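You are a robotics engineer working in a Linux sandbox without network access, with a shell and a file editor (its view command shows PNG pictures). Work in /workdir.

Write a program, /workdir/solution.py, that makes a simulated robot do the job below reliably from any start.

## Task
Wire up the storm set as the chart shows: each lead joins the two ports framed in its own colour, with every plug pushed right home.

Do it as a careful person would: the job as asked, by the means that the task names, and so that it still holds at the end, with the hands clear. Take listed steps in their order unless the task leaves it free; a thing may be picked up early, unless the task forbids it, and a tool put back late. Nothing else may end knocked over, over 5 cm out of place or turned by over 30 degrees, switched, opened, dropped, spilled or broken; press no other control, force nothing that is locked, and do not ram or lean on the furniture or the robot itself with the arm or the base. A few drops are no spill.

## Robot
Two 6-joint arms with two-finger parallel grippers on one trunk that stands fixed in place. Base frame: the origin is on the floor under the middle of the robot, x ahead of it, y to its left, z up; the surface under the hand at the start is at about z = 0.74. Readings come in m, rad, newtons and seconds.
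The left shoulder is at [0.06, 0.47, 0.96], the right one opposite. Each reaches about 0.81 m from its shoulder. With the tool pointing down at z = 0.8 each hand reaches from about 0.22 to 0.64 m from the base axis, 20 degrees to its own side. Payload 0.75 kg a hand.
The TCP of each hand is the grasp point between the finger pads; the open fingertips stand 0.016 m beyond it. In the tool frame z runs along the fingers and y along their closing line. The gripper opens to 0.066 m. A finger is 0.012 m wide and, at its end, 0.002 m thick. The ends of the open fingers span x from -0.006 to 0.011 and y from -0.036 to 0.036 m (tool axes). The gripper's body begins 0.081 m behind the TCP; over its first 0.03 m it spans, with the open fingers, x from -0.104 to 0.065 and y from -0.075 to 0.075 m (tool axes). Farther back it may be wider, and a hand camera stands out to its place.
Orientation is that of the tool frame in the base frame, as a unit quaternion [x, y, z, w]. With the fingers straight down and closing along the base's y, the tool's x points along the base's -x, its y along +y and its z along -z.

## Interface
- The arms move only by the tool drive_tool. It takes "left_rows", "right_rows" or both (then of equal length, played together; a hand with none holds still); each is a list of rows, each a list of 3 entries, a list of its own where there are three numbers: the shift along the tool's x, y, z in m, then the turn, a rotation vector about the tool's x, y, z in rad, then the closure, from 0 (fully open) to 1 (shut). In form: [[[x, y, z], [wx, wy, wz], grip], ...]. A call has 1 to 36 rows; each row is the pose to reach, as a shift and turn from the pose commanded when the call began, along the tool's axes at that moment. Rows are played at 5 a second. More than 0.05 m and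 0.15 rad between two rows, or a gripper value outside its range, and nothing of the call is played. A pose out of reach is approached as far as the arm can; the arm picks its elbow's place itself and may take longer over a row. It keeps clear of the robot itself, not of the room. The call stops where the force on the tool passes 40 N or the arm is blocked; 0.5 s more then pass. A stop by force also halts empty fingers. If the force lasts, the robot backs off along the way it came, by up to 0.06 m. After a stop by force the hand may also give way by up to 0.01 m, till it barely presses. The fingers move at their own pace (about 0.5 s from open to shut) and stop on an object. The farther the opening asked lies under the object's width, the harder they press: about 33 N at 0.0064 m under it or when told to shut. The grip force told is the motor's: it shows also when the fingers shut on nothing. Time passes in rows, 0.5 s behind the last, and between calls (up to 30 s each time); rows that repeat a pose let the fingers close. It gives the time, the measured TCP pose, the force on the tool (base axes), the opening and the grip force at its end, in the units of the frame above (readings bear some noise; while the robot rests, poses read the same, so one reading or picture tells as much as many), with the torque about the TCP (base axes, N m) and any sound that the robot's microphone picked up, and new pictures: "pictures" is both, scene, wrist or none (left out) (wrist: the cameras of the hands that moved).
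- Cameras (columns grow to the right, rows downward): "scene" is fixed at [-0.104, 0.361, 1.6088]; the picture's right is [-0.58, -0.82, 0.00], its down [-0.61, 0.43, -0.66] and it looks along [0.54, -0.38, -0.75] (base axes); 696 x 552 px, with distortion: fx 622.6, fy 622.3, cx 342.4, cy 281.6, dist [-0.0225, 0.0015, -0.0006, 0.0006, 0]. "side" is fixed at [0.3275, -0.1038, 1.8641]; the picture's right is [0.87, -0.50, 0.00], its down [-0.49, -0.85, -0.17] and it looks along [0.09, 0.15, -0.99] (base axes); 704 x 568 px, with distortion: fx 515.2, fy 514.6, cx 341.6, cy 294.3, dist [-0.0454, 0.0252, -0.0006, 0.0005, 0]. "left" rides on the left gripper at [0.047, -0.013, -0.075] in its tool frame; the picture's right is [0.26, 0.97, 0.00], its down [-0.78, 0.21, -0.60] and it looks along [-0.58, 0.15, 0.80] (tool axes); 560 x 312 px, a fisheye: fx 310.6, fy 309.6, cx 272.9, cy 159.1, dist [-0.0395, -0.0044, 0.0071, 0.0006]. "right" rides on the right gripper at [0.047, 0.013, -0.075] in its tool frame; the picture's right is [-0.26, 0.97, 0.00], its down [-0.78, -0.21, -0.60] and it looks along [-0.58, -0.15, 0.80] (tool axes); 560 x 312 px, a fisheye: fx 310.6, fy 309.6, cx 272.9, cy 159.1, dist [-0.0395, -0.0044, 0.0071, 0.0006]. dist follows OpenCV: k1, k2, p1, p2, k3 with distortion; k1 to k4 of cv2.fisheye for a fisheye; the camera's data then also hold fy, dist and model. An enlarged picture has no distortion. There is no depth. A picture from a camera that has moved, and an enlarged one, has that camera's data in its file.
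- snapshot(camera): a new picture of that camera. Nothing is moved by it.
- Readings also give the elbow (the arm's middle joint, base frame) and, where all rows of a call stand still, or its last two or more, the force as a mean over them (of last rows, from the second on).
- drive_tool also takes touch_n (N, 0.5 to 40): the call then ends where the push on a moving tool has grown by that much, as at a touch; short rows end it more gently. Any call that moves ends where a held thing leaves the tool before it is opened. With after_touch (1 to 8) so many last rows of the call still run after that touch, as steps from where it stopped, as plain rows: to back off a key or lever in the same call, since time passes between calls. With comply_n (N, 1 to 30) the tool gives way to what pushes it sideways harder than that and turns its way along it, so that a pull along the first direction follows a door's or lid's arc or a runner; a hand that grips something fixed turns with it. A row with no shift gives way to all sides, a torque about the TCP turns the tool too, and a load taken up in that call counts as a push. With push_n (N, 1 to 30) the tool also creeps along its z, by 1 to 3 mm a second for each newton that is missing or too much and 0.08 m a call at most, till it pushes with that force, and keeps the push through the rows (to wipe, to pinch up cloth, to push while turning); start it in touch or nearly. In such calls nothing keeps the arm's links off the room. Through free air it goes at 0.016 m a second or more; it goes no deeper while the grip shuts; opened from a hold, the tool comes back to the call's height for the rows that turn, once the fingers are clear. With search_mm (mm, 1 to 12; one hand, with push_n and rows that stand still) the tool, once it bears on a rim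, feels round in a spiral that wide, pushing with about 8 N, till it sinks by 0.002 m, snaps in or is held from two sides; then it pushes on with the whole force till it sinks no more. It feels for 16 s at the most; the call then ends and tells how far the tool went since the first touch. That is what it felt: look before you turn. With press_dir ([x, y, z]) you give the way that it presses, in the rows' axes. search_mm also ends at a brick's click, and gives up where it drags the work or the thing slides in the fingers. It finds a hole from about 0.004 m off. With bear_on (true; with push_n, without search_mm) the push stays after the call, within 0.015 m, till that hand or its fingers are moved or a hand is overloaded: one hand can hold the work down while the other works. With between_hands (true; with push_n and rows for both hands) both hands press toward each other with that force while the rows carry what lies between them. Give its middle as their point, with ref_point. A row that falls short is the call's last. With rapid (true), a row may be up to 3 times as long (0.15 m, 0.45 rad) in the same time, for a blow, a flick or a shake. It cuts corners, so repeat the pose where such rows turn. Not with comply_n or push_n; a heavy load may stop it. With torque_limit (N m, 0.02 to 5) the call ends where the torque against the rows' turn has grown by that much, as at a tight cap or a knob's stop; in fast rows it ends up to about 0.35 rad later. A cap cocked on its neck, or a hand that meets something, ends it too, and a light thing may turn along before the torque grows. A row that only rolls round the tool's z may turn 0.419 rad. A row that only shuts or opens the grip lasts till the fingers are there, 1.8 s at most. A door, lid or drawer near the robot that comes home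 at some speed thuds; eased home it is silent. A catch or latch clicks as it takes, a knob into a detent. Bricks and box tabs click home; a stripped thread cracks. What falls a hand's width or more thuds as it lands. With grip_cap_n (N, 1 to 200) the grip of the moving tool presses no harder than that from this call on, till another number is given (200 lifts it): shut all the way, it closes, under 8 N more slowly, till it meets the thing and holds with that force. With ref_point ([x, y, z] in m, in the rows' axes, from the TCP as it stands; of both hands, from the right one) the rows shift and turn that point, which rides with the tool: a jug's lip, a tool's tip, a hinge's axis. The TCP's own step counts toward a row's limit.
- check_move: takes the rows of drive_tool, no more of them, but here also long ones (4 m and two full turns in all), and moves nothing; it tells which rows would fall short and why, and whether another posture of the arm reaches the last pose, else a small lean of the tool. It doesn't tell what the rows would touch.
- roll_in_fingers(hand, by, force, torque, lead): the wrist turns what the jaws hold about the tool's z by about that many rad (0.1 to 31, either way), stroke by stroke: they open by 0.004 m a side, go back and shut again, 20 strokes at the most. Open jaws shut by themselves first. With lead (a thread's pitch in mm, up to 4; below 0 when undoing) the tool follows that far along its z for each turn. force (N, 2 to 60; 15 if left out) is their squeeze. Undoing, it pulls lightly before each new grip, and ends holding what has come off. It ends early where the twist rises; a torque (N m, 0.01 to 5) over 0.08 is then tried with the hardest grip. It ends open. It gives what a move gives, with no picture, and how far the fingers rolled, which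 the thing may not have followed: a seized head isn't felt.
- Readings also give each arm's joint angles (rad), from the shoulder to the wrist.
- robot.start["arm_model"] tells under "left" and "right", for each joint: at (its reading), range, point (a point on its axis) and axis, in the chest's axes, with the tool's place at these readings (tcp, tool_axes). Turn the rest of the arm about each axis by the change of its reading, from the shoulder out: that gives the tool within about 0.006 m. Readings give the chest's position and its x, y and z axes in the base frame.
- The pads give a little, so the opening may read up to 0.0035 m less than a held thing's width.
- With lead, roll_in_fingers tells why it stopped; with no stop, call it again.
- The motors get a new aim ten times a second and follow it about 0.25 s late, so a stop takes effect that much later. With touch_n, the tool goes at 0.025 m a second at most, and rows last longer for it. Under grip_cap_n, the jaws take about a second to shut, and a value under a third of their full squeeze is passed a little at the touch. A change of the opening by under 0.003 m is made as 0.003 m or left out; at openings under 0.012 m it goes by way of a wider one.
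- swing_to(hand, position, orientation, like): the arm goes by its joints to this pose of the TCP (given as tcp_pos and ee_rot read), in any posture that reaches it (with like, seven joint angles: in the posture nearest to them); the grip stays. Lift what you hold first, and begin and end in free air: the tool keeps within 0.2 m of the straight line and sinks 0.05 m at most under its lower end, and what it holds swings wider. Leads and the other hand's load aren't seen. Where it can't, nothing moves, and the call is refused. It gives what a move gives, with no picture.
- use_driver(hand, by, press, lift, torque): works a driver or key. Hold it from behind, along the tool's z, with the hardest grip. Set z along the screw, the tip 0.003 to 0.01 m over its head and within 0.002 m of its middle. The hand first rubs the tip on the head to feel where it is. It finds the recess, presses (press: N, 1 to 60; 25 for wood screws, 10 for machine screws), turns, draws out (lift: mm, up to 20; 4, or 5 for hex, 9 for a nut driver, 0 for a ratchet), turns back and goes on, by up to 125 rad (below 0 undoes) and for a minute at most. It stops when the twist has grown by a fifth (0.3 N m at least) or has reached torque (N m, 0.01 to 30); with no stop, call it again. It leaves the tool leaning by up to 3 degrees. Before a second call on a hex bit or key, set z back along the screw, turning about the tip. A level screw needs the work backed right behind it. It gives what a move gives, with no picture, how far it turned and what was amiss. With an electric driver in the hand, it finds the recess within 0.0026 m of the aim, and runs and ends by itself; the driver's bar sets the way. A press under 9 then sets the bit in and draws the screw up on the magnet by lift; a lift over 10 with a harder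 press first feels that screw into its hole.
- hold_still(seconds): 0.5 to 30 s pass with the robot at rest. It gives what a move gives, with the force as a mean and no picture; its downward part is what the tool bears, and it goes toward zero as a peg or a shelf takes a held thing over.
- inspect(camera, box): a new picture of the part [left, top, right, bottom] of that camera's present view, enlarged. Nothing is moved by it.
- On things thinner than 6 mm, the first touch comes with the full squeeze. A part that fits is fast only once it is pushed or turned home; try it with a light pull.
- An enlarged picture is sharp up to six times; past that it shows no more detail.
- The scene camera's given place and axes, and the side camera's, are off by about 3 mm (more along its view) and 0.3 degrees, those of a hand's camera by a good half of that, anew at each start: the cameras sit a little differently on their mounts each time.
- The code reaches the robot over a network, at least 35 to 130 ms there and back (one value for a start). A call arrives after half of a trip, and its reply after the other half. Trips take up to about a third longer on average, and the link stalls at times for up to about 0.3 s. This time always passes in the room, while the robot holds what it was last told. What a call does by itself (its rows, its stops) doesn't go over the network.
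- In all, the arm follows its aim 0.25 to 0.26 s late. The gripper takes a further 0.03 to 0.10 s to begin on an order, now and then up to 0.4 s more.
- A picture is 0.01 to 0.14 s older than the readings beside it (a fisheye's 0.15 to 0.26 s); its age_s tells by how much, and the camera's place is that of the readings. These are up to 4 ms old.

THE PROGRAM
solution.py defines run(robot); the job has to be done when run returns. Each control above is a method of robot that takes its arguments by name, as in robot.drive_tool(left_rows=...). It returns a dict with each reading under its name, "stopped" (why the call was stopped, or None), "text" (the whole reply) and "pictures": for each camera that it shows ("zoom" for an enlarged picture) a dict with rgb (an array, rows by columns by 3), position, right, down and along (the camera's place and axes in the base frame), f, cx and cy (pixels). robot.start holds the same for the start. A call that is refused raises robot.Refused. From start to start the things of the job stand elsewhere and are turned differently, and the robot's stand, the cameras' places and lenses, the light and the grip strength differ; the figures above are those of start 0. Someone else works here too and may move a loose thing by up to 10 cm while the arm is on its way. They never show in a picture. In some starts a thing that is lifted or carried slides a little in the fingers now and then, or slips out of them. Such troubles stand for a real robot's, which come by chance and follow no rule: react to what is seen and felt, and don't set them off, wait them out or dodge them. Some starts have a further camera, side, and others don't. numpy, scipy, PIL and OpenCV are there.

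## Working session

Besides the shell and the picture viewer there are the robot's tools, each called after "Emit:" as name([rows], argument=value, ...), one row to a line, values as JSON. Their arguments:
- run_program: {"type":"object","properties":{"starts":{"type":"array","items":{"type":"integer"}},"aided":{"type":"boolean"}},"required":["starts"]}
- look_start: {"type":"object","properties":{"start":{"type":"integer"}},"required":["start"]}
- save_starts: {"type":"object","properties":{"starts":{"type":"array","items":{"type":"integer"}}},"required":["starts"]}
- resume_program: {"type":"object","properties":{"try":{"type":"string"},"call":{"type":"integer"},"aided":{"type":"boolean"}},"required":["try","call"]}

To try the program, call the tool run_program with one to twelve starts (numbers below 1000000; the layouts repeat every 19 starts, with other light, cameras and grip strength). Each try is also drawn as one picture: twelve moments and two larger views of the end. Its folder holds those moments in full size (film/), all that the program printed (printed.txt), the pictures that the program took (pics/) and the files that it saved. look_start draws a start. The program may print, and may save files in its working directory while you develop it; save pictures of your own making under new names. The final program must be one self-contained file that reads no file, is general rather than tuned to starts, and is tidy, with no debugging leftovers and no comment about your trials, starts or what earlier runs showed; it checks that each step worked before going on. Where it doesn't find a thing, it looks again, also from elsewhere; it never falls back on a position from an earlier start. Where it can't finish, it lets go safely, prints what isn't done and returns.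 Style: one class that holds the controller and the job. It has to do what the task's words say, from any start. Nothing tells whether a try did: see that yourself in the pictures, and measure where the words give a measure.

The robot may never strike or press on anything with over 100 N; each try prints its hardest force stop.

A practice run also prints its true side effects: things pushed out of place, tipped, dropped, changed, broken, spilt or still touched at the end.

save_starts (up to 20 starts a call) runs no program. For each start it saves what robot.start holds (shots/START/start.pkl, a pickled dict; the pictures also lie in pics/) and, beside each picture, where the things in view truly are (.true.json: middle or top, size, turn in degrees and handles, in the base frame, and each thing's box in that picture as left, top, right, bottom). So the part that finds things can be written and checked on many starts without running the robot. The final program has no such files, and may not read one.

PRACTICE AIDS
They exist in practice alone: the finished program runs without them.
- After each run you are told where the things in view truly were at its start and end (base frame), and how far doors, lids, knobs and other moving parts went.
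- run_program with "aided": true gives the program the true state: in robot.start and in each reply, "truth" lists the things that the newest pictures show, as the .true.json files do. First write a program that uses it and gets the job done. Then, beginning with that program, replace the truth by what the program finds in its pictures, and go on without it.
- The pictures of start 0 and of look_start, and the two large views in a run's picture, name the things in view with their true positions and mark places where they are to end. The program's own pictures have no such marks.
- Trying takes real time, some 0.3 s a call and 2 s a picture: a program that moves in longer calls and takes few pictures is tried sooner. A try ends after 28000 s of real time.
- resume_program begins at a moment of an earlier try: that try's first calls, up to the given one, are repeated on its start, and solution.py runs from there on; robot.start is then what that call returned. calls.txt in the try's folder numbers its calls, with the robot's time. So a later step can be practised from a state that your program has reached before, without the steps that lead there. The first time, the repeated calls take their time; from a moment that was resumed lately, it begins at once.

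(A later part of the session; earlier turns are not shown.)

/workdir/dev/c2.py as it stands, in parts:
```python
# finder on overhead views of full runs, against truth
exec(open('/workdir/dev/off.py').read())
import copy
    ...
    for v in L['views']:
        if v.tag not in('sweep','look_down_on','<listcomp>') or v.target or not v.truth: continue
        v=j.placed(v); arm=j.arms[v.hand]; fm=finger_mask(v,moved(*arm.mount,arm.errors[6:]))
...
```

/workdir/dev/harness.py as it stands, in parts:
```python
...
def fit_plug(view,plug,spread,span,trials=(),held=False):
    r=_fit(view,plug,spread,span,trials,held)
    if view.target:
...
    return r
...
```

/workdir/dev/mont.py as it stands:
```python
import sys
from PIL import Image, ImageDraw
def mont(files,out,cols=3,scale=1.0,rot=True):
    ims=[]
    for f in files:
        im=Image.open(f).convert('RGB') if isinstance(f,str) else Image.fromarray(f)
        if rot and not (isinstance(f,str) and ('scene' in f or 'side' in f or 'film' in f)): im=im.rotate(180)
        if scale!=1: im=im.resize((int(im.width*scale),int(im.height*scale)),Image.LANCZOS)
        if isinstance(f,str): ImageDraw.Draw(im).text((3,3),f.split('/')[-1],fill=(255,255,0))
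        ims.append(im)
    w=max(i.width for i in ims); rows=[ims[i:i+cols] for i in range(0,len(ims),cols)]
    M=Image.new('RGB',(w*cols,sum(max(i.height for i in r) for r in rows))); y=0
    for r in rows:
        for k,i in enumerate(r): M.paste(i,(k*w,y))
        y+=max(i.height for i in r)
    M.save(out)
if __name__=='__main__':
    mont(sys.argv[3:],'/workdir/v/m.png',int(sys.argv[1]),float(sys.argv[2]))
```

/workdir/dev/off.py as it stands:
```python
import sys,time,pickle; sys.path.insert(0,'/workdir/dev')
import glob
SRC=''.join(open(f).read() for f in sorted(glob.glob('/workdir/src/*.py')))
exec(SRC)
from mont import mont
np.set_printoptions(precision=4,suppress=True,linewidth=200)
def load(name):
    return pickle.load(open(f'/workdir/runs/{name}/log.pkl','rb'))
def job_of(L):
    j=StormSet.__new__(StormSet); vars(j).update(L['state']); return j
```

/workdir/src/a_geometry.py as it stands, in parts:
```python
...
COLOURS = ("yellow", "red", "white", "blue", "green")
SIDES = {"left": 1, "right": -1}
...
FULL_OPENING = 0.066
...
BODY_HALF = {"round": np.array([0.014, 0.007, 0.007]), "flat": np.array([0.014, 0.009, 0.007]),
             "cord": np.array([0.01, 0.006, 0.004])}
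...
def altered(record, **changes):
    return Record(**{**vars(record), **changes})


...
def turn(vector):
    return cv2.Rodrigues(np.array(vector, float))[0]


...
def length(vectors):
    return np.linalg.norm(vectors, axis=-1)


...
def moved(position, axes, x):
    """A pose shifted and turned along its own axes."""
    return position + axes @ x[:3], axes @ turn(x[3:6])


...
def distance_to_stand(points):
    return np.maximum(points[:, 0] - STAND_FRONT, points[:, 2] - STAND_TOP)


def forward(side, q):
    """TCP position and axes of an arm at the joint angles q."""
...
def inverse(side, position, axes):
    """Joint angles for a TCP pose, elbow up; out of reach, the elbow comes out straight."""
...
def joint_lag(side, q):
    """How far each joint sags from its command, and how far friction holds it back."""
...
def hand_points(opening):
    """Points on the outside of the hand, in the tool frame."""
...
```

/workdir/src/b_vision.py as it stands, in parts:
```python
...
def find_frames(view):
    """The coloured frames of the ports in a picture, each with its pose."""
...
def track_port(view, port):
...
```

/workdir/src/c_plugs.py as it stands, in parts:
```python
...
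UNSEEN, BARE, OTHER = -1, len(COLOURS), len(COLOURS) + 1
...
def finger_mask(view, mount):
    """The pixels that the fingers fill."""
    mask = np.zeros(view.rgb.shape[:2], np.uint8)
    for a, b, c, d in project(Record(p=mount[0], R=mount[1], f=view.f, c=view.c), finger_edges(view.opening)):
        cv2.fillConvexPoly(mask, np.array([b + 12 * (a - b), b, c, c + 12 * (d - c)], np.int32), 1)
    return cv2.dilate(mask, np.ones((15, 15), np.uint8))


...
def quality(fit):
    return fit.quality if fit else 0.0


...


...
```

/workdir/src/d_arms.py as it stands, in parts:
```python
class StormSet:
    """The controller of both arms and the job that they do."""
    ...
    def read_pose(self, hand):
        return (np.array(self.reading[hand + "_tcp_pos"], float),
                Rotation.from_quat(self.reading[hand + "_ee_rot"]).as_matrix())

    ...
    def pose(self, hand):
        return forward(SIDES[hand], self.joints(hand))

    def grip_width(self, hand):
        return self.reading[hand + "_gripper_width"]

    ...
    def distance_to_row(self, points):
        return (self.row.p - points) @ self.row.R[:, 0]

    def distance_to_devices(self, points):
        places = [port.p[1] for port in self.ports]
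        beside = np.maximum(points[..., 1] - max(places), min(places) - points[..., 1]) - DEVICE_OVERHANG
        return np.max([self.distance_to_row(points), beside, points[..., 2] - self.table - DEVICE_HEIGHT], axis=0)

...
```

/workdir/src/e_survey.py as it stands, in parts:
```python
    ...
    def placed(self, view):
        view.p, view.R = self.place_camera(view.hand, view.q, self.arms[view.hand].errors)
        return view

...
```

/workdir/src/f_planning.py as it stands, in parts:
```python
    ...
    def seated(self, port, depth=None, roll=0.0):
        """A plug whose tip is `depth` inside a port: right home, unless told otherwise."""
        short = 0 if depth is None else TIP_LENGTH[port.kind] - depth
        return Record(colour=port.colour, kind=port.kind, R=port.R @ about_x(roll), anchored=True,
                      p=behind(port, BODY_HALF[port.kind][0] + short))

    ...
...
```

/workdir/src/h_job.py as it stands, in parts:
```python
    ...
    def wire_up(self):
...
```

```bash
    def slack(self, plug, place):
        """How much cord is to spare with a plug at another place; below zero, it pulls at the far end."""
        span = length(behind(place, BOOT_END) - behind(self.far_end(plug), BOOT_END))
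        return self.cord_length(plug.colour) - span

    def crowds(self, plug, place, other):
        """Whether a plug, put at a place, would hem another one in or may lay its cord on it."""
        far_end = self.far_end(plug)
        near, far = behind(place, STIFF_END), behind(far_end, STIFF_END if far_end.anchored else BOOT_END)
        spare = max(self.slack(plug, place), 0)
        points = np.array([other.p, behind(other, 0.03)])
        in_loop = length(points - near) + length(points - far) < length(near - far) + spare + 0.012
        stirred = far_end.anchored | (length(points - near) < 0.14 + spare / 2)
        beside = place.anchored and self.distance_to_row(other.p) < 0.085 and abs(other.p[1] - place.p[1]) < 0.085
        return beside or (in_loop & stirred).any()

    def crowded(self, plug, place):
        return [other for other in self.located() if other.colour != plug.colour and self.crowds(plug, place, other)]

    def share_of(self, labels, plug, points):
        return np.isin(self.labels[map_cells(self.grid, plug.p + points @ plug.R.T)], labels).mean()

    def foreign_share(self, plug, points):
        return self.share_of([index for index, colour in enumerate(COLOURS) if colour != plug.colour], plug, points)

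    def cord_beside(self, plug):
        """Whether another lead's cord lies where the jaws would close on a plug."""
        width = BODY_HALF[plug.kind][1]
        jaw = patch(-0.012, 0.012, width, width + JAW_ROOM / 2 + 0.003)
        return max(self.foreign_share(plug, jaw * [1, side, 1]) for side in (-1, 1)) > 0.12

    def covered(self, plug):
        """Whether another cord lies over a plug or cuts across the first stretch of its cord."""
        if self.foreign_share(plug, patch(-0.02, 0.012, -0.0045, 0.005)) > 0.08:
            return True
        _, pieces = cv2.connectedComponents((self.labels == COLOURS.index(plug.colour)).astype(np.uint8))
        piece = pieces[map_cells(self.grid, plug.p + patch(-0.012, 0.012, -0.004, 0.004) @ plug.R.T)].max()
        cut = length((self.grid[pieces == piece] - plug.p)[:, :2]).max() < 0.045
        return cut and self.foreign_share(plug, patch(-0.055, -0.02, -0.018, 0.018)) > 0.05

    def clutter(self, spot):
        """How unfit a spot on the table is for a plug."""
        own = [BARE, COLOURS.index(spot.colour)]
        under, around = patch(-0.02, 0.026, -0.015, 0.016), patch(-0.036, 0.04, -0.03, 0.031)
        return (12 * (1 - self.share_of(own, spot, under)) + 2 * (1 - self.share_of(own, spot, around))
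                + 6 * self.share_of([OTHER], spot, around))

    # ------------------------------------------------------------ planning

    def grasp(self, hand, plug, tilt, roll=0.0, backwards=False, lift=0.0):
        """A grasp across a plug's middle, with the fingertips as low as the table lets them."""
        half, level = BODY_HALF[plug.kind], about_z(heading(plug.R)) @ about_x(roll)
        axes = level @ hand_axes(np.pi * backwards, tilt)
        tips = finger_edges(2 * half[1])[:, 1:3].reshape(-1, 3) @ axes.T
        height = 0.0015 * (1 - abs(np.sin(roll))) + lift
        rise = (height - half[2] - tips[:, 2].min()) / level[2, 2]
        position = plug.p + level @ [0.001 - tips.mean(0) @ level[:, 0], 0, rise]
        return Record(hand=hand, tilt=tilt, roll=roll, backwards=backwards, lift=lift, pose=(position, axes),
                      opening=2 * half[1] + JAW_ROOM + 0.005 * abs(np.sin(roll)),
                      grip=Record(p=axes.T @ (plug.p - position), R=axes.T @ level))

    def pose_cost(self, hand, pose, opening, plug):
        """How awkward it is for a hand to come to a pose at a plug, and to leave it."""
        poses = [pose, drawn_back(*pose, LOOK_BACK)]
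        strain = max(self.strain(hand, *pose) for pose in poses)
        if strain == np.inf:
            return np.inf
        room = min(self.clearance(*pose, opening, plug) for pose in poses)
        return strain + 2 * max(0, 1 - room / 0.01) ** 2 + (np.inf if room < -0.003 else 0)

    def way_in(self, hand, port, grip):
        """The cost of the easiest way to bring a gripped plug into a port, and the plug's roll on it."""
        ways = [(np.inf, 0.0)]
        for roll in np.radians([0, -15, 15, -30, 30] if port.kind == "round" else [0]):
            home, start = (self.seated(port, depth, roll) for depth in (None, -0.04))
            pose = hand_pose(home.p, home.R, grip)
            strain = max(self.strain(hand, *pose), self.strain(hand, *hand_pose(start.p + 0.02 * Z, start.R, grip)))
            room = self.clearance(*pose, 2 * BODY_HALF[port.kind][1] + JAW_ROOM, home)
            if room > 0.001:
                ways.append((strain + 0.7 * abs(roll) + max(0, 1 - room / 0.006), roll))
        return min(ways)

    def direct_grasps(self, plug, port, rolls=(0, -8, 8, -15, 15, -22, 22)):
        """The grasps with which a plug can go straight on into its port, best first."""
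        grasps = []
        for hand, tilt, roll in product(SIDES, PLUGGING_TILTS, np.radians(rolls)):
            grasp = self.grasp(hand, plug, tilt, roll)
            grasp.cost = (self.pose_cost(hand, grasp.pose, grasp.opening, plug) + 3 * roll ** 2
                          + 2 * (tilt - PLUGGING_TILTS[0]))
            if grasp.cost < np.inf:
                cost, roll = self.way_in(hand, port, grasp.grip)
                home = self.seated(port, roll=roll)
                grasp.cost += cost + 0.3 * self.twist(hand, grasp.pose, hand_pose(home.p, home.R, grasp.grip))
                grasps.append(grasp)
        return sorted((grasp for grasp in grasps if grasp.cost < 2.2), key=lambda grasp: grasp.cost)

    def fetching_grasps(self, plug, lift=0.0):
        """All grasps with which a plug can be taken from where it lies, best first."""
        grasps = []
        for hand, tilt, roll, backwards in product(SIDES, np.radians([0, -15, 15, 30]), np.radians(range(-36, 37, 6)),
                                                   (False, True)):
            grasp = self.grasp(hand, plug, tilt, roll, backwards, lift * (abs(roll) < 0.25))
            grasp.cost = (self.pose_cost(hand, grasp.pose, grasp.opening, plug) + 3 * roll ** 2 + 0.3 * abs(tilt)
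                          + 0.1 * backwards)
            grasps.append(grasp)
        return sorted((grasp for grasp in grasps if grasp.cost < np.inf), key=lambda grasp: grasp.cost)

    def release_pose(self, hand, spot):
        """The pose for letting go of the held plug. A flat one that is held on edge is tipped so that it falls flat."""
        load = self.arms[hand].load
        if not load.on_edge:
            return hand_pose(spot.p + 0.0015 * Z, spot.R, load.grip)
        return hand_pose(spot.p + 0.018 * Z, spot.R @ about_x(0.85 * (-1) ** (load.plug.tries // 2)), load.grip)

    def free_spot(self, hand, make_way_for=None):
        """Where to lay the held plug: on bare table, within its cord's reach, and well placed to be plugged in."""
        plug, here = self.arms[hand].load.plug, self.held_plug(hand)
        port, anchored = self.port_for(plug), self.far_end(plug).anchored
        spots = []
        for back, aside, yaw in product(np.arange(0.09, 0.23, 0.012), np.arange(-0.12, 0.121, 0.02),
                                        np.radians(range(-75, 76, 15))):
            spot = altered(plug, R=about_z(heading(here.R) + yaw),
                           p=np.array([self.row.p[0] - back, here.p[1] + aside, self.grid[0, 0, 2]]))
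            pull = max(0, 0.012 - self.slack(plug, spot))
            if not anchored or pull <= max(0, 0.012 - self.slack(plug, plug)):
                spot.cost = 4 * length(spot.p - here.p) + 0.5 * abs(yaw) + 10 * pull + self.clutter(spot)
                spots.append(spot)
        best = Record(cost=np.inf)
        for spot in sorted(spots, key=lambda spot: spot.cost):
            if spot.cost > best.cost:
                break
            pose = self.release_pose(hand, spot)
            spot.cost += self.pose_cost(hand, pose, 0.03, plug) + 0.5 * len(self.crowded(plug, spot))
            if make_way_for:
                spot.cost += 2 * self.crowds(make_way_for, self.seated(self.port_for(make_way_for)), spot)
            if spot.cost < best.cost:
                spot.cost += min([grasp.cost for grasp in self.direct_grasps(spot, port, rolls=[0])] + [4])
                spot.cost += 0.3 * self.twist(hand, self.pose(hand), pose)
                best = min(best, spot, key=lambda spot: spot.cost)
        if best.cost == np.inf:
            raise RuntimeError(f"there is no room to lay the {plug.colour} plug down")
        return best

    def cord_points(self, colour):
        """The points of the map that a lead's cord runs through, less stray specks."""
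        _, pieces, sizes, _ = cv2.connectedComponentsWithStats(lead_mask(self.labels, colour))
        return self.grid[(self.labels == COLOURS.index(colour)) & (sizes[pieces, cv2.CC_STAT_AREA] > 100)]

    def cord_stretches(self, plug):
        """Stretches of a plug's cord, not far from it, that lie clear enough to be gripped."""
        points, stretches = self.cord_points(plug.colour), []
        for point in points[abs(length(points - plug.p) - 0.08) < 0.04]:
            if all(length(point - stretch.p) > 0.015 for stretch in stretches):
                near = points[length(points - point) < 0.012]
                _, spread, axes = np.linalg.svd(near - near.mean(0), full_matrices=False)
                stretch = Record(colour=plug.colour, kind="cord", p=near.mean(0) - 0.005 * Z, R=about_z(heading(axes.T)))
                if (len(near) > 25 and spread[1] < 0.4 * spread[0]
                        and self.foreign_share(stretch, patch(-0.012, 0.012, -0.014, 0.015)) < 0.03):
                    stretches.append(stretch)
        return stretches

    def plan_drag(self, plug):
        """A grasp on a plug's cord, and a shift of it that trails the plug to a better place."""
        far_end, plans = self.far_end(plug), []
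        for stretch in self.cord_stretches(plug):
            leash, rest = length(plug.p - stretch.p), length(far_end.p - stretch.p)
            for grasp, angle, way in product(self.fetching_grasps(stretch)[:1], np.radians(range(0, 360, 20)),
                                             (0.05, 0.07, 0.09)):
                shift = way * about_z(angle)[:, 0]
                end = stretch.p + shift
                axes = about_z(heading((plug.p - end)[:, None]))
                spot = altered(plug, p=end + leash * axes[:, 0], R=axes)
                taut = length(far_end.p - end) > max(rest, self.cord_length(plug.colour) - leash)
                if length(plug.p - end) > leash + 0.025 and not (taut and far_end.anchored):
                    pose = grasp.pose[0] + shift, grasp.pose[1]
                    cost = (grasp.cost + self.pose_cost(grasp.hand, pose, grasp.opening, plug) + 5 * leash + taut
                            + self.clutter(spot) + self.clutter(altered(stretch, p=end)) / 2
                            + 30 * max(0, 0.1 - self.distance_to_row(spot.p)))
                    plans.append(Record(cost=cost, grasp=grasp, shift=shift, spot=spot))
        return min((plan for plan in plans if plan.cost < np.inf), key=lambda plan: plan.cost, default=None)
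EOF
cat > src/g_handling.py <<'EOF'

    # ------------------------------------------------------------ handling a plug

    def look_closely(self, hand, plug):
        """A plug as it lies before the open fingers: level as a rule, else tipped in some way."""
        view, yaws = self.look(hand, plug.p, 0.04), np.outer([-0.15, 0.15], np.eye(6)[5])
        seen = fit_plug(view, plug, [0.006, 0.006, 0.003, 0.06, 0.08, 0.15], 0.006, yaws)
        if quality(seen) < 0.65:
            tipped = [altered(plug, R=plug.R @ about_y(pitch) @ about_x(roll))
                      for pitch in (0, -0.3, 0.3) for roll in np.radians([0, -45, 45, 90])]
            seen = max([seen] + [fit_plug(view, guess, [0.008] * 3 + [0.15] * 3, 0.012, yaws) for guess in tipped],
                       key=quality)
        if seen is None or not -0.009 < seen.p[2] - plug.p[2] < 0.025:
            raise RuntimeError(f"the {plug.colour} plug is not where it was seen")
        return seen

    def close_on(self, grasp):
        """Go in to a grasp and shut the fingers. Rolled ones narrow first, to keep the lower one off the table."""
        hand = grasp.hand
        self.move(hand, *drawn_back(*grasp.pose, LOOK_BACK / 2), pace=0.012)
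        if abs(grasp.roll) > 0.3:
            self.move(hand, *drawn_back(*grasp.pose, 0.006 * abs(grasp.roll) / np.cos(grasp.tilt)), pace=0.008, hold=1)
            self.set_fingers(hand, grasp.opening - 0.007)
        self.move(hand, *grasp.pose, pace=0.008, hold=1)
        self.set_fingers(hand, 0)

    def take(self, plug, grasp):
        """Look at a plug from close by, grip it and check that it is between the fingers."""
        hand, arm = grasp.hand, self.arms[grasp.hand]
        arm.opening = grasp.opening
        self.bring(hand, *drawn_back(*grasp.pose, LOOK_BACK))
        seen = self.look_closely(hand, plug)
        grasp = self.grasp(hand, seen, grasp.tilt, grasp.roll, grasp.backwards, grasp.lift)
        if self.clearance(*grasp.pose, grasp.opening, plug) < -0.006 or self.strain(hand, *grasp.pose) == np.inf:
            raise RuntimeError(f"the {plug.colour} plug has moved out of reach")
        self.close_on(grasp)
        arm.load = Record(plug=plug, grip=grasp.grip, on_edge=False, seen=False)
        self.check_load(hand)

    def check_load(self, hand):
        load = self.arms[hand].load
        if self.grip_width(hand) < 0.009:
            self.arms[hand].load = None
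            raise RuntimeError(f"the {load.plug.colour} plug is not between the fingers")

    def lift(self, hand):
        """Lift the gripped plug; tells whether it lies squarely between the fingers, with nothing else."""
        load, pose = self.arms[hand].load, self.pose(hand)
        self.move(hand, *drawn_back(*pose, LOOK_BACK), pace=0.012, hold=2)
        self.check_load(hand)
        extra = self.grip_width(hand) + 0.001 - 2 * BODY_HALF[load.plug.kind][1]
        if extra > 0.002 and self.foreign_share(load.plug, patch(-0.015, 0.015, -0.021, 0.022)) > 0.03:
            self.move(hand, pose[0] + 0.002 * Z, pose[1], pace=0.01, hold=1)
            self.let_go(hand)
            raise RuntimeError(f"a cord was caught with the {load.plug.colour} plug")
        load.on_edge = extra < -0.0025
        return abs(extra) < 0.0012

    def held_plug(self, hand):
        load, (p, R) = self.arms[hand].load, self.pose(hand)
        return altered(load.plug, p=p + R @ load.grip.p, R=R @ load.grip.R)

    def measure_grip(self, hand, view):
        """See how the plug lies between the fingers."""
        load, (p, R) = self.arms[hand].load, self.pose(hand)
        squared = R @ about_y(np.arctan2(-load.grip.R[2, 0], load.grip.R[0, 0]))
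        squared = squared @ about_x(np.pi * (load.grip.R[1, 1] < 0))
        expected = altered(load.plug, p=p + R @ (load.grip.p * [1, 0, 1]), R=squared)
        trials = [[along, 0, 0, 0, pitch, 0] for along in (-0.005, 0, 0.005) for pitch in np.arange(-0.45, 0.46, 0.15)]
        seen = fit_plug(view, expected, [0.005, 0.0005, 0.005, 0.02, 0.3, 0.012], 0.004, trials, held=True)
        if seen:
            load.grip, load.seen = Record(p=R.T @ (seen.p - p), R=R.T @ seen.R), True

    def let_go(self, hand):
        """Take all force off what is held, open the fingers a little and draw back from it."""
        arm = self.arms[hand]
        pose = self.pose(hand)
        self.move(hand, *pose, force=np.zeros(3))
        self.set_fingers(hand, min(max(self.grip_width(hand), 0.01) + JAW_ROOM, FULL_OPENING))
        arm.load = None
        self.move(hand, *drawn_back(*pose, LOOK_BACK), pace=0.012, hold=2)

    def lay_down(self, hand, make_way_for=None):
        plug, spot = self.arms[hand].load.plug, self.free_spot(hand, make_way_for)
        position, axes = self.release_pose(hand, spot)
        self.bring(hand, position + 0.03 * Z, axes)
        self.check_load(hand)
        self.move(hand, position, axes, pace=0.01, hold=1)
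        self.let_go(hand)
        self.note_move(plug, spot)

    def note_move(self, plug, place):
        """Enter where a plug now is, and reckon where its cord has drawn a loose far end."""
        far_end, pull = self.far_end(plug), -self.slack(plug, place)
        if pull > 0 and not far_end.anchored:
            way = (place.p - far_end.p) * [1, 1, 0]
            far_end.p = far_end.p + way * pull / length(way)
        plug.p, plug.R = place.p, place.R

    def drag(self, plug, plan):
        """Draw a plug out by its cord, from under another cord or from where it can't be taken."""
        hand = plan.grasp.hand
        self.arms[hand].opening = plan.grasp.opening
        self.bring(hand, *drawn_back(*plan.grasp.pose, LOOK_BACK))
        self.close_on(plan.grasp)
        position, axes = plan.grasp.pose
        self.move(hand, position + 0.01 * Z, axes, pace=0.01)
        if self.grip_width(hand) < 0.001:
            raise RuntimeError(f"the {plug.colour} cord is not between the fingers")
        self.move(hand, position + 0.01 * Z + plan.shift, axes, pace=0.012)
        self.move(hand, position + 0.003 * Z + plan.shift, axes, pace=0.01)
        self.let_go(hand)
        plug.p, plug.R = plan.spot.p, plan.spot.R

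    # ------------------------------------------------------------ plugging in

    def tip_in(self, hand, port):
        """Where the held plug's tip is, along the port's axes."""
        plug = self.held_plug(hand)
        return (behind(plug, -BODY_HALF[plug.kind][0] - TIP_LENGTH[plug.kind]) - port.p) @ port.R

    def steer(self, hand, port, depth, roll, aside=np.zeros(3), **how):
        aim = self.seated(port, depth, roll)
        self.move(hand, *hand_pose(aim.p + port.R @ aside, aim.R, self.arms[hand].load.grip), **how)
        self.check_load(hand)

    def sight(self, hand, port):
        """Measure the held plug and its port in one picture; returns the port as seen from here."""
        view = self.look(hand, (self.held_plug(hand).p + port.p) / 2, 0.045)
        self.measure_grip(hand, view)
        return track_port(view, port)

    def push_home(self, hand, port, roll, aside=np.zeros(3)):
        """Push harder and harder until the plug snaps in; gives up early where the tip is not in the hole."""
        snaps = self.sounds.count("snap")
        for force in np.arange(0, 18, 2.5):
            depth = self.tip_in(hand, port)[0]
            self.steer(hand, port, max(depth, 0.001) + 0.003, roll, aside, hold=1, force=force * port.R[:, 0])
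            push = -port.R[:, 0] @ self.reading[hand + "_contact_force"]
            if self.sounds.count("snap") > snaps:
                return True
            if push > 30 or (force > 0 and self.tip_in(hand, port)[0] < 0.0015):
                break
        return False

    def plug_in(self, hand, port):
        """Steer the held plug into a port; tells whether it went in, or else still holds it clear of the port."""
        load = self.arms[hand].load
        _, roll = self.way_in(hand, port, load.grip)
        start = self.seated(port, -0.04, roll)
        self.bring(hand, *hand_pose(start.p + 0.02 * Z, start.R, load.grip))
        self.check_load(hand)
        seen = port
        for aside in 0.001 * np.array([[0, 0, 0], [0, 0, 0], [0, 0, 1], [0, 0, -1], [0, 1, 0], [0, -1, 0]]):
            self.steer(hand, seen, -0.018, roll, aside, pace=0.008, hold=2)
            seen = self.sight(hand, seen)
            if not load.seen or self.way_in(hand, port, load.grip)[0] == np.inf:
                break
            self.steer(hand, seen, -0.008, roll, aside, pace=0.006, hold=2)
            seen = self.sight(hand, seen)
            for depth in (-0.005, -0.002, 0.001):
                self.steer(hand, seen, depth, roll, aside, pace=0.004)
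            if self.push_home(hand, seen, roll, aside) or self.tip_in(hand, seen)[0] > 0.006:
                return True
        self.steer(hand, seen, -0.04, roll, 0.02 * Z)
        return False

    def push_again(self, port):
        """Grip a plug that is in its port but not right home, and push it on."""
        port.pushes += 1
        plug = self.seated(port, TIP_LENGTH[port.kind] - port.short)
        for grasp in self.direct_grasps(plug, port, rolls=(0, -15, 15))[:1]:
            self.take(plug, grasp)
            self.push_home(grasp.hand, self.sight(grasp.hand, port), grasp.roll)
            self.let_go(grasp.hand)
            self.check_port(grasp.hand, port)

    def check_port(self, hand, port):
        """See how far the plug in a port is from home, or whether it has come out."""
        view = self.look(hand, behind(port, 0.007), 0.045)
        home = self.seated(track_port(view, port))
        trials = [[-short, 0, 0, roll, 0, 0] for short in (0, 0.003, 0.006) for roll in (-0.5, -0.25, 0, 0.25, 0.5)]
        seen = fit_plug(view, home, [0.005, 0.0003, 0.0003, 0.4, 0.02, 0.02], 0.001, trials)
        if seen:
            port.short = (home.p - seen.p) @ home.R[:, 0]
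        elif not shows_colour(view, home) or any(length(frame.p - port.p) < 0.01 for frame in find_frames(view)):
            port.filled, port.short = False, 0.0
            self.plugs.append(altered(home, p=self.grid[map_cells(self.grid, behind(home, 0.03))], lost=True, tries=0,
                                      failures=0, anchored=False, flatness=2 * (port.kind == "flat") - 1))
EOF
cat > src/h_job.py <<'EOF'

    # ------------------------------------------------------------ the job

    def in_the_way(self, plug):
        return [other for other in self.crowded(plug, self.seated(self.port_for(plug))) if other.tries < 2]

    def order(self, plug):
        """How much a plug should wait: for those that it would crowd, and for its lead's flat end, which may tip."""
        far_end = self.far_end(plug)
        return (len(self.in_the_way(plug)) + 1.5 * (far_end.kind == "flat" and not far_end.anchored)
                + 0.6 * self.covered(plug) + 0.3 * plug.failures + 0.05 * max(0, plug.tries - 2)
                + 2 * self.distance_to_devices(plug.p) + 2 * max(0, self.slack(plug, self.seated(self.port_for(plug)))))

    def next_plugs(self):
        """The plug that is due and the one to handle now, which is another if that has to make way for it."""
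        due = min((plug for plug in self.located() if plug.tries < MOST_TRIES), key=self.order, default=None)
        return due, due and min(self.in_the_way(due), key=lambda plug: self.distance_to_devices(plug.p), default=due)

    def handle(self, plug, due):
        """Plug a plug in if it can be taken rightly for that, or else bring it to where it can."""
        port, lift = self.port_for(plug), 0.004 * self.cord_beside(plug)
        direct = self.direct_grasps(plug, port) if plug is due and not lift else []
        grasps = direct or self.fetching_grasps(plug, lift)
        plug.tries, plug.failures, self.idle_sweeps = plug.tries + 1, plug.failures + 1, 0
        if not grasps or plug.failures % 3 == 0 or (self.covered(plug) and plug.tries % 4):
            plan = self.plan_drag(plug)
            if plan:
                self.drag(plug, plan)
                plug.failures = 0
                return
        if not grasps:
            raise RuntimeError(f"the {plug.colour} plug can't be taken where it lies")
        hand = grasps[0].hand
        self.take(plug, grasps[0])
        if self.lift(hand) and direct:
            if self.plug_in(hand, port):
                self.note_move(plug, self.seated(port))
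                self.plugs, port.filled = [other for other in self.plugs if other is not plug], True
                self.let_go(hand)
                self.check_port(hand, port)
                return
        else:
            self.measure_grip(hand, self.look(hand, self.held_plug(hand).p, 0.03))
            plug.failures -= 1
        self.lay_down(hand, None if plug is due else due)

    def search(self):
        """Look all over the table, from other places each time. If that doesn't help, draw a lost plug out."""
        for view in self.sweep(0.035 * ((self.idle_sweeps + 2) % 3 - 1)):
            self.map_table(view)
        self.idle_sweeps += 1
        if self.idle_sweeps >= 2 and self.next_plugs()[0] is None:
            for plug in self.plugs:
                points = self.cord_points(plug.colour)
                if plug.tries < MOST_TRIES and len(points):
                    plug.p, plug.tries = points[length(points - self.far_end(plug).p).argmax()], plug.tries + 2
                    plan = self.plan_drag(plug)
                    if plan:
                        return self.drag(plug, plan)

    def check_ports(self):
        self.sounds.clear()
        for port in sorted(self.ports, key=lambda port: port.p[1]):
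            if port.filled:
                self.check_port(self.go_over(port.p), port)

    def step(self):
        """Do the next thing that is needed; tells whether there was any."""
        if "pop" in self.sounds:
            self.check_ports()
        for port in self.ports:
            if port.short > HOME_WITHIN and port.pushes < 3:
                self.push_again(port)
                return True
        due, plug = self.next_plugs()
        missing = len(self.located()) < sum(not port.filled for port in self.ports)
        if missing and self.idle_sweeps < (1 if due else 6):
            self.search()
        elif due:
            shown = self.map_table(self.look(self.go_over(plug.p)))
            plug.lost = not any(plug is other for other in shown)
            due, plug = self.next_plugs()
            if plug and any(plug is other for other in shown):
                self.handle(plug, due)
        elif self.sounds:
            self.check_ports()
        else:
            return False
        return True

    def recover(self):
        """After a setback, lay down whatever is held and get the hands clear."""
        for hand, arm in self.arms.items():
            if arm.load and not arm.load.plug.anchored and not arm.load.given_up:
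                arm.load.given_up = True
                p, R = self.pose(hand)
                self.move(hand, p - max(0, 0.06 - self.distance_to_devices(self.held_plug(hand).p)) * X, R, pace=0.01)
                self.check_load(hand)
                self.lay_down(hand)
            elif arm.load and not arm.load.plug.anchored:
                plug, arm.load = self.held_plug(hand), None
                p, R = self.pose(hand)
                self.move(hand, p + (self.grid[0, 0, 2] + 0.005 - plug.p[2]) * Z, R, pace=0.01, hold=1)
            if arm.opening == 0:
                self.let_go(hand)
            elif self.pose(hand)[0][2] < self.table + 0.025:
                self.move(hand, *drawn_back(*self.pose(hand), LOOK_BACK / 2), pace=0.012)

    def attempt(self, action):
        """Carry out an action. If it fails, recover and tell that more is to do."""
        failed = False
        for task in (action, self.recover, self.recover, self.recover):
            try:
                return task() or failed
            except (RuntimeError, self.robot.Refused) as setback:
                print("Setback:", setback)
                failed = True
        return True

    def wire_up(self):
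        self.start_map(self.find_ports())
        for _ in range(200):
            if not self.attempt(self.step):
                break
        self.attempt(lambda: self.travel({hand: self.parked(hand) for hand in SIDES}))
        undone = [f"a {port.colour} plug is not home" for port in self.ports
                  if not port.filled or port.short > HOME_WITHIN]
        undone += [f"a {colour} port was not found" for colour in self.missing_colours(self.ports)]
        print("Not done: " + "; ".join(undone) if undone else "All plugs are home.")
EOF
python3 - <<'EOF'
def sub(path, old, new, count=1):
    s=open(path).read(); assert old in s,(path,old[:60]); open(path,'w').write(s.replace(old,new,count))
sub('/workdir/src/b_vision.py','''    """The pose of a port, from whatever of its surroundings shows between the fingers."""''','''    """A port as a picture shows it, from whatever of its surroundings is not hidden."""''')
sub('/workdir/src/b_vision.py','''    return moved(port.p, port.R, fit.x) if fit and fit.share > 0.12 else None''','''    p, R = moved(port.p, port.R, fit.x if fit and fit.share > 0.12 else np.zeros(6))
    return altered(port, p=p, R=R)''')
sub('/workdir/src/c_plugs.py','''def find_plugs(view''','''def shows_colour(view, plug):
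    """Whether a picture has a plug's colour on a good part of where its body would be."""
    pixels = sample(view.rgb, project(view, plug.p + patch(-0.012, 0.006, -0.004, 0.005) @ plug.R.T)[None])[0]
    return np.mean([colour_name(rgb) == plug.colour and max(rgb) > 60 for rgb in pixels.astype(float)]) > 0.4


def find_plugs(view''')
sub('/workdir/src/e_survey.py','else -1], tries=0, failures=0)','else -1], anchored=False, tries=0, failures=0)')
sub('/workdir/src/g_handling.py','on_edge=False, seen=False)','on_edge=False, seen=False, given_up=False)')
sub('/workdir/src/f_planning.py','lost=False, anchored=True,','anchored=True,')
EOF
cat > dev/harness.py <<'EOF'


import pickle, time, traceback, copy, sys
np.set_printoptions(precision=4, suppress=True, linewidth=200)
class Tap:
    def __init__(s, robot): s._r=robot; s.start=robot.start; s.Refused=robot.Refused; s.log=[]; s.real=0; s.job=None
    def __getattr__(s, name):
        def call(**k):
            t=time.time(); o=getattr(s._r,name)(**k); s.real+=time.time()-t
            s.log.append(dict(call=(name,k),**{a:b for a,b in o.items() if a!='pictures'}))
            if o.get('stopped'): note('      STOP',o['stopped'][:110])
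            for l in o['text'].split('\n'):
                if 'out of reach' in l: note('      REACH',l[-120:])
            if o.get('heard') and o['heard']!='snap': note('      HEARD',o['heard'])
            return o
        return call
VIEWS=[]; NOTES=open('notes.txt','w'); TAP=[]; MAPS=[]
def note(*a): print('%3d'%len(TAP[0].log),*a,file=NOTES,flush=True)
mm=lambda v:'['+' '.join('%.1f'%(1e3*a) for a in np.atleast_1d(v))+']'
dg=lambda v:'['+' '.join('%.1f'%np.degrees(a) for a in np.atleast_1d(v))+']'
nm=lambda p:p.colour[0]+p.kind[0]
_fit=fit_plug
def fit_plug(view,plug,spread,span,trials=(),held=False):
    r=_fit(view,plug,spread,span,trials,held)
    if view.target:
        if not hasattr(view,'fit') or quality(r)>quality(view.fit['result']): view.fit=dict(plug=copy.copy(plug),spread=spread,span=span,trials=trials,held=held,result=r)
        view.fits=getattr(view,'fits',0)+1
    return r
def fitnote(view):
    plug,r=view.fit['plug'],view.fit['result']
    return 'n%d '%view.fits+('None' if r is None else mm(plug.R.T@(r.p-plug.p))+dg(turn_between(about_z(heading(plug.R)),r.R))+' q%.2f z%.1f'%(r.quality,r.p[2]*1e3))
class Dev(StormSet):
    def look(s,*a,**k):
        v=StormSet.look(s,*a,**k); v.call=len(s.robot.log); v.truth=s.robot.log[-1].get('truth'); v.tag=traceback.extract_stack()[-2].name; v.target=a[1:]; v.tool=s.pose(v.hand); VIEWS.append(v); return v
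    def start_map(s,views):
        note('row',s.row.p,'yaw %.2f'%np.degrees(s.row.R[1,0]),' '.join('%s%.0f'%(nm(p),p.p[1]*1e3) for p in sorted(s.ports,key=lambda p:-p.p[1])))
        for h,a in s.arms.items(): note('   ',h,dg(a.errors[:6]),mm(a.errors[6:9]))
        StormSet.start_map(s,views); note('plugs',len(s.plugs))
    def search(s): note('search lost',[nm(p) for p in s.plugs if p.lost]); return StormSet.search(s)
    def handle(s,plug,due):
        note('HANDLE',nm(plug),'' if plug is due else 'for '+nm(due),'t%.0f d%.0f y%.0f yaw%.0f port%.0f try%d f%d'%(s.reading['time_s'],s.distance_to_devices(plug.p)*1e3,plug.p[1]*1e3,np.degrees(heading(plug.R)),s.port_for(plug).p[1]*1e3,plug.tries,plug.failures),'CORD' if s.cord_beside(plug) else '','COVERED' if s.covered(plug) else '')
        MAPS.append(dict(call=len(s.robot.log),labels=s.labels.astype(np.int8),plugs=copy.deepcopy(s.plugs),filled=[p.filled for p in s.ports],plug=copy.copy(plug),due=copy.copy(due)))
        return StormSet.handle(s,plug,due)
    def look_closely(s,hand,plug):
        try: return StormSet.look_closely(s,hand,plug)
        finally: note('    close',fitnote(VIEWS[-1]))
    def take(s,plug,g):
        note('  take %s t%.0f r%.0f b%d l%.0f c%.2f'%(g.hand,np.degrees(g.tilt),np.degrees(g.roll),g.backwards,g.lift*1e3,getattr(g,'cost',0)))
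        StormSet.take(s,plug,g)
    def close_on(s,g):
        StormSet.close_on(s,g); note('    width',mm(s.grip_width(g.hand)),'F',s.reading[g.hand+'_contact_force'],'want grip',mm(g.grip.p))
    def lift(s,hand):
        r=StormSet.lift(s,hand); note('    lifted',mm(s.grip_width(hand)),'' if r else 'ASKEW','ON EDGE' if s.arms[hand].load.on_edge else ''); return r
    def drag(s,plug,plan):
        g=plan.grasp; note('  DRAG %s t%.0f r%.0f'%(g.hand,np.degrees(g.tilt),np.degrees(g.roll)),'at',mm(g.pose[0]-plug.p),'by',mm(plan.shift),'c%.2f'%plan.cost); StormSet.drag(s,plug,plan)
    def move(s,hand,p,R,**k):
        StormSet.move(s,hand,p,R,**k); s.miss=R.T@(s.pose(hand)[0]-p)
    def set_fingers(s,hand,o):
        if o==0: note('    at grasp, tool miss',mm(s.miss),'F',s.reading[hand+'_contact_force'])
        StormSet.set_fingers(s,hand,o)
    def measure_grip(s,hand,view):
        StormSet.measure_grip(s,hand,view); g=s.arms[hand].load.grip; f=view.fit['result']
        note('    grip',f is not None,mm(g.p),'tilt %.1f yaw %.1f roll %.1f'%tuple(np.degrees([np.arctan2(g.R[2,0],-g.R[0,0]),g.R[1,0],g.R[1,2]])),'q%.2f'%f.quality if f else '','w',mm(s.grip_width(hand)))
    def sight(s,hand,port):
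        r=StormSet.sight(s,hand,port); note('    port moved',mm(r.p-port.p),dg(turn_between(port.R,r.R)),'tip',mm(s.tip_in(hand,r))); return r
    def steer(s,hand,port,depth,roll,aside=np.zeros(3),**k):
        StormSet.steer(s,hand,port,depth,roll,aside,**k)
        note('      steer %.1f r%.0f'%(depth*1e3,np.degrees(roll)),'ff%.1f'%length(k['force']) if 'force' in k else '','tip',mm(s.tip_in(hand,port)),'F',s.reading[hand+'_contact_force'],s.reading.get('heard') or '')
    def push_home(s,*a):
        r=StormSet.push_home(s,*a)
        if not r: note('  NOSNAP')
        return r
    def push_again(s,port): note('AGAIN',nm(port),mm(port.short)); StormSet.push_again(s,port)
    def free_spot(s,*a):
        spot=StormSet.free_spot(s,*a); note('  lay at d%.0f y%.0f yaw%.0f c%.2f'%(s.distance_to_row(spot.p)*1e3,spot.p[1]*1e3,np.degrees(heading(spot.R)),spot.cost)); return spot
    def check_ports(s): note('CHECK'); StormSet.check_ports(s)
    def check_port(s,hand,port):
        StormSet.check_port(s,hand,port); note('  short',nm(port),mm(port.short) if port.filled else 'GONE',fitnote(VIEWS[-1]))
    def attempt(s,action):
        def wrapped():
            try: return action()
            except (RuntimeError,s.robot.Refused) as e:
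                note('SETBACK',str(e)[:120],[f.name for f in traceback.extract_tb(sys.exc_info()[2])][-6:]); raise
        return StormSet.attempt(s,wrapped)
def state(job): return {k:v for k,v in vars(job).items() if k!='robot'}
def dump(job,tap,t0):
    pickle.dump(dict(log=tap.log,views=VIEWS,state=state(job),start=tap.start,maps=MAPS),open('log.pkl','wb'))
    note('real %.0f robot-calls %.0f cpu %.0f calls %d pics %d time %.0f'%(time.time()-t0,tap.real,time.process_time(),len(tap.log),len(VIEWS),job.reading['time_s']))
def run(robot):
    t0=time.time(); tap=Tap(robot); TAP.append(tap); job=Dev(tap)
    try: job.wire_up()
    finally: dump(job,tap,t0)
EOF
./build.sh; python3 -c "import solution"; rm -f notes.txt; wc -l solution.py
```

```text
1630 solution.py
1630 solution.py
```

```bash
cd /workdir; cat > dev/mock.py <<'EOF'
exec(open('/workdir/dev/off.py').read())
import copy
class Robot:
    class Refused(Exception): pass
    def __init__(s,job): s.job=job; s.cmd={h:job.read_pose(h) for h in SIDES}; s.r=dict(job.reading); s.t=0; s.minstand=1
    def reply(s):
        for h,(p,R) in s.cmd.items():
            side=SIDES[h]; q=inverse(side,p,R); q=q+joint_lag(side,q)[0]; p,R=forward(side,q)
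            s.r[h+'_tcp_pos']=p.tolist(); s.r[h+'_ee_rot']=Rotation.from_matrix(R).as_quat().tolist(); s.r[h+'_contact_force']=[0,0,0]
        s.r.update(stopped=None,text='',heard=None,time_s=s.t); return dict(s.r)
    def swing_to(s,hand,position,orientation,like): s.cmd[hand]=(np.array(position),Rotation.from_quat(orientation).as_matrix()); s.t+=1; return s.reply()
    def drive_tool(s,**k):
        for key,rows in k.items():
            h=key[:-5]; p,R=s.cmd[h]
            for a,b,g in rows:
                s.cmd[h]=(p+R@a,R@turn(b)); s.minstand=min(s.minstand,distance_to_stand(hand_points(0.03)@s.cmd[h][1].T+s.cmd[h][0]).min())
            s.r[h+'_gripper_width']=(1-g)*FULL_OPENING if g<1 else s.job.width
        s.t+=0.5+0.2*len(rows); return s.reply()
nm=lambda p:p.colour[0]+p.kind[0]
class Mock(StormSet):
    def follow(s,paths,hold=0,force=None):
        StormSet.follow(s,paths,hold,force)
        for h,path in paths.items():
            p,R=forward(SIDES[h],path[-1]-s.arms[h].errors[:6]); s.reading[h+'_tcp_pos']=p.tolist(); s.reading[h+'_ee_rot']=Rotation.from_matrix(R).as_quat().tolist(); s.arms[h].bias*=0
    def look(s,hand,*a): return Record(hand=hand)
    def map_table(s,v):
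        if hasattr(v,'rgb'): return StormSet.map_table(s,v)
        return [p for p in s.plugs if abs(p.p[1]-s.pose(v.hand)[0][1])<0.15]
    def look_closely(s,hand,plug): s.width=2*BODY_HALF[plug.kind][1]-0.001; return altered(plug,p=np.r_[plug.p[:2],s.table+0.007])
    def measure_grip(s,hand,v): s.arms[hand].load.seen=True
    def sight(s,hand,port): s.arms[hand].load.seen=True; return port
    def push_home(s,*a): s.sounds.append('snap'); s.out.append('IN'); return True
    def check_port(s,*a): pass
    def erase(s,plug): s.labels[(s.labels==COLOURS.index(plug.colour))&(length(s.grid-plug.p)<0.12)]=BARE
    def take(s,plug,g): StormSet.take(s,plug,g); s.out.append('(%s t%.0f r%.0f%s)'%(g.hand[0],np.degrees(g.tilt),np.degrees(g.roll),' lift' if g.lift else '')); s.erase(plug)
    def drag(s,plug,plan): s.width=0.004; s.out.append('DRAG%s'%(plan.shift[:2]*1e3).round()); s.erase(plug); StormSet.drag(s,plug,plan)
    def lay_down(s,hand,w=None): p=s.arms[hand].load.plug; StormSet.lay_down(s,hand,w); s.out.append('->d%.0f'%(s.distance_to_row(p.p)*1e3))
    def handle(s,plug,due): s.out.append(' '+nm(plug)+('' if plug is due else '/'+nm(due))+'%.0f'%(s.distance_to_devices(plug.p)*1e3)+('C' if s.covered(plug) else '')); StormSet.handle(s,plug,due)
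    def find_ports(s): return s.views
for r in sys.argv[1:]:
    L=load(r); j=Mock.__new__(Mock); vars(j).update(L['state']); j.plugs=[]; j.spans={}; j.sounds=[]; j.idle_sweeps=0; j.out=[]
    for p in j.ports: p.filled=False; p.short=0; p.pushes=0
    for a in j.arms.values(): a.load=None
    if len(j.ports)<10 or any(p.kind is None for p in j.ports): print(r,'ports',len(j.ports)); continue
    j.views=[j.placed(v) for v in L['views'] if v.tag in('sweep','<listcomp>')][:8]
    j.robot=Robot(j); t=time.time(); j.wire_up(); print(r[4:],'cpu %.0f t%.0f stand %.3f'%(time.time()-t,j.robot.t,j.robot.minstand),''.join(j.out))
EOF
(python3 dev/mock.py 012_start0 012_start1 012_start5 012_start8 011_start3 011_start4 011_start6 011_start9 > v/o1.txt 2>&1 &  python3 dev/mock.py 011_start10 011_start11 011_start12 011_start13 011_start14 011_start17 010_start2 010_start7 > v/o2.txt 2>&1; wait); cat v/o1.txt v/o2.txt | cut -c1-600
```

```text
All plugs are home.
start0 cpu 12 t360 stand 0.044  yr49(l t-15 r-24)->d98 yr98(l t42 r0)IN yr41(l t0 r24)->d100 yr100(l t42 r0)IN rr180(l t42 r8)IN rr207(l t42 r0)IN wf/bf95(r t15 r0)->d126 bf29(r t15 r-30)->d90 bf90(l t42 r0)IN wf126(l t42 r-8)IN gf168(r t42 r0)IN wr40(r t0 r24)->d128 wr128(r t42 r0)IN br71(r t42 r15)IN gr153(r t42 r0)IN
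All plugs are home.
start1 cpu 8 t353 stand 0.021  yr40(l t-15 r-24)->d100 yr100(l t42 r0)IN rr153(l t42 r8)IN yr52(l t-15 r18)->d101 wf40(r t0 r-24)->d199 bf116(r t42 r0)IN br28(r t48 r0)IN gf162(r t42 r0)IN wf199(r t42 r0)IN wr34(r t-15 r30)->d164 gr79(r t42 r0)IN yr101(l t42 r0)IN wr164(r t42 r0)IN rr202(l t42 r-8)IN
All plugs are home.
start5 cpu 7 t371 stand 0.007  wf54(r t0 r-18)->d100 wf100(r t42 r0)IN yr94(l t42 r0)IN bf140(r t42 r8)IN wr59(r t-15 r18)->d86 wr86(r t42 r0)IN br128(r t42 r-8)IN gf208(l t0 r12)->d126 gf126(r t42 r0)IN gr191(r t42 r-22)IN yr/rr96(l t0 r0)->d139 rr172(l t42 r-8)IN rr/yr163(l t0 r6)->d164 yr139(l t42 r-8)IN rr164(l t42 r8)IN
All plugs are home.
start8 cpu 7 t364 stand 0.055  rr149(l t42 r0)IN rr/yr57(l t30 r-12)->d126 yr35(l t42 r-22)IN bf/wf67(r t0 r-12)->d114 wf42(r t0 r-24)->d210 bf114(r t42 r0)IN gf166(r t42 r8)IN wf210(r t42 r0)IN wr41(r t48 r15)IN br51(r t15 r18)->d126 br126(r t42 r0)IN gr147(r t42 r0)IN rr/yr126(l t0 r0)->d186 yr100(l t42 r15)IN rr186(l t42 r0)IN
Traceback (most recent call last):
  File "/workdir/dev/mock.py", line 46, in <module>
    j.robot=Robot(j); t=time.time(); j.wire_up(); print(r[4:],'cpu %.0f t%.0f stand %.3f'%(time.time()-t,j.robot.t,j.robot.minstand),''.join(j.out))
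                                     ~~~~~~~~~^^
  File "<string>", line 1532, in wire_up
  File "<string>", line 1523, in attempt
  File "<string>", line 1493, in step
  File "/workdir/dev/mock.py", line 38, in handle
    def handle(s,plug,due): s.out.append(' '+nm(plug)+('' if plug is due else '/'+nm(due))+'%.0f'%(s.distance_to_devices(plug.p)*1e3)+('C' if s.covered(plug) else '')); StormSet.handle(s,plug,due)
                                                                                                                                                                         ~~~~~~~~~~~~~~~^^^^^^^^^^^^
  File "<string>", line 1454, in handle
  File "/workdir/dev/mock.py", line 37, in lay_down
    def lay_down(s,hand,w=None): p=s.arms[hand].load.plug; StormSet.lay_down(s,hand,w); s.out.append('->d%.0f'%(s.distance_to_row(p.p)*1e3))
                                                           ~~~~~~~~~~~~~~~~~^^^^^^^^^^
  File "<string>", line 1304, in lay_down
  File "<string>", line 1166, in free_spot
TypeError: 'NoneType' object is not callable
Traceback (most recent call last):
  File "/workdir/dev/mock.py", line 46, in <module>
    j.robot=Robot(j); t=time.time(); j.wire_up(); print(r[4:],'cpu %.0f t%.0f stand %.3f'%(time.time()-t,j.robot.t,j.robot.minstand),''.join(j.out))
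                                     ~~~~~~~~~^^
  File "<string>", line 1532, in wire_up
  File "<string>", line 1523, in attempt
  File "<string>", line 1493, in step
  File "/workdir/dev/mock.py", line 38, in handle
    def handle(s,plug,due): s.out.append(' '+nm(plug)+('' if plug is due else '/'+nm(due))+'%.0f'%(s.distance_to_devices(plug.p)*1e3)+('C' if s.covered(plug) else '')); StormSet.handle(s,plug,due)
                                                                                                                                                                         ~~~~~~~~~~~~~~~^^^^^^^^^^^^
  File "<string>", line 1454, in handle
  File "/workdir/dev/mock.py", line 37, in lay_down
    def lay_down(s,hand,w=None): p=s.arms[hand].load.plug; StormSet.lay_down(s,hand,w); s.out.append('->d%.0f'%(s.distance_to_row(p.p)*1e3))
                                                           ~~~~~~~~~~~~~~~~~^^^^^^^^^^
  File "<string>", line 1304, in lay_down
  File "<string>", line 1166, in free_spot
TypeError: 'NoneType' object is not callable
```

```bash
cd /workdir; cat > dev/c3.py <<'EOF'
exec(open('/workdir/dev/off.py').read())
S={}; ims=[]
for r in sys.argv[1:]:
    L=load(r); j=job_of(L)
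    for v in L['views'][::2]:
        if v.tag not in('sweep','look_down_on','<listcomp>') or v.target or not v.truth: continue
        v=j.placed(v); arm=j.arms[v.hand]; fm=finger_mask(v,moved(*arm.mount,arm.errors[6:])); frames=None
        for port in j.ports:
            if abs(port.p[1]-v.p[1])>0.06: continue
            there=any('plug' in t['name'] and length(np.array(t['centre'])-j.seated(port).p)<0.014 for t in v.truth)
            home=j.seated(track_port(v,port))
            trials = [[-short, 0, 0, roll, 0, 0] for short in (0, 0.003, 0.006) for roll in (-0.5, -0.25, 0, 0.25, 0.5)]
            seen = fit_plug(v, home, [0.005, 0.0003, 0.0003, 0.4, 0.02, 0.02], 0.001, trials)
            if frames is None: frames=find_frames(v)
            fr=any(length(f.p-port.p)<0.01 for f in frames)
            S.setdefault((port.colour,there),[]).append([seen is not None,shows_colour(v,home),fr,(home.p-seen.p)@home.R[:,0]*1e3 if seen else np.nan,quality(seen)])
for k,a in sorted(S.items()):
    a=np.array(a,float); print(k,len(a),'fit %.2f colour %.2f frame %.2f'%tuple(a[:,:3].mean(0)),'short',np.round(np.nanpercentile(a[:,3],[0,50,100]),1) if a[:,0].any() else '', 'q',np.percentile(a[:,4],[0,50,100]).round(2))
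EOF
python3 dev/c3.py 012_start0 012_start1 012_start5 012_start8
```

```text
('blue', False) 29 fit 0.21 colour 0.14 frame 0.86 short [-0.1  0.3  7.1] q [0.   0.   0.86]
('blue', True) 15 fit 1.00 colour 1.00 frame 0.00 short [-0.9 -0.   1. ] q [0.65 0.85 0.86]
('green', False) 28 fit 0.18 colour 0.07 frame 0.93 short [-0.   6.4  8. ] q [-0.09  0.    0.86]
('green', True) 15 fit 1.00 colour 1.00 frame 0.00 short [-1.  -0.3  1.2] q [0.7  0.85 0.87]
('red', False) 20 fit 0.25 colour 0.25 frame 0.75 short [-0.5  0.1  4.7] q [0.   0.   0.86]
('red', True) 14 fit 1.00 colour 1.00 frame 0.00 short [-0.7  0.7  0.9] q [0.66 0.85 0.87]
('white', False) 27 fit 0.00 colour 0.70 frame 0.89 short  q [0. 0. 0.]
('white', True) 10 fit 1.00 colour 1.00 frame 0.00 short [0.1 0.7 1.2] q [0.69 0.85 0.87]
('yellow', False) 20 fit 0.20 colour 0.20 frame 0.80 short [-0.8 -0.6 -0.6] q [0.   0.   0.86]
('yellow', True) 16 fit 1.00 colour 1.00 frame 0.00 short [-0.7 -0.2  0.1] q [0.73 0.85 0.87]
```

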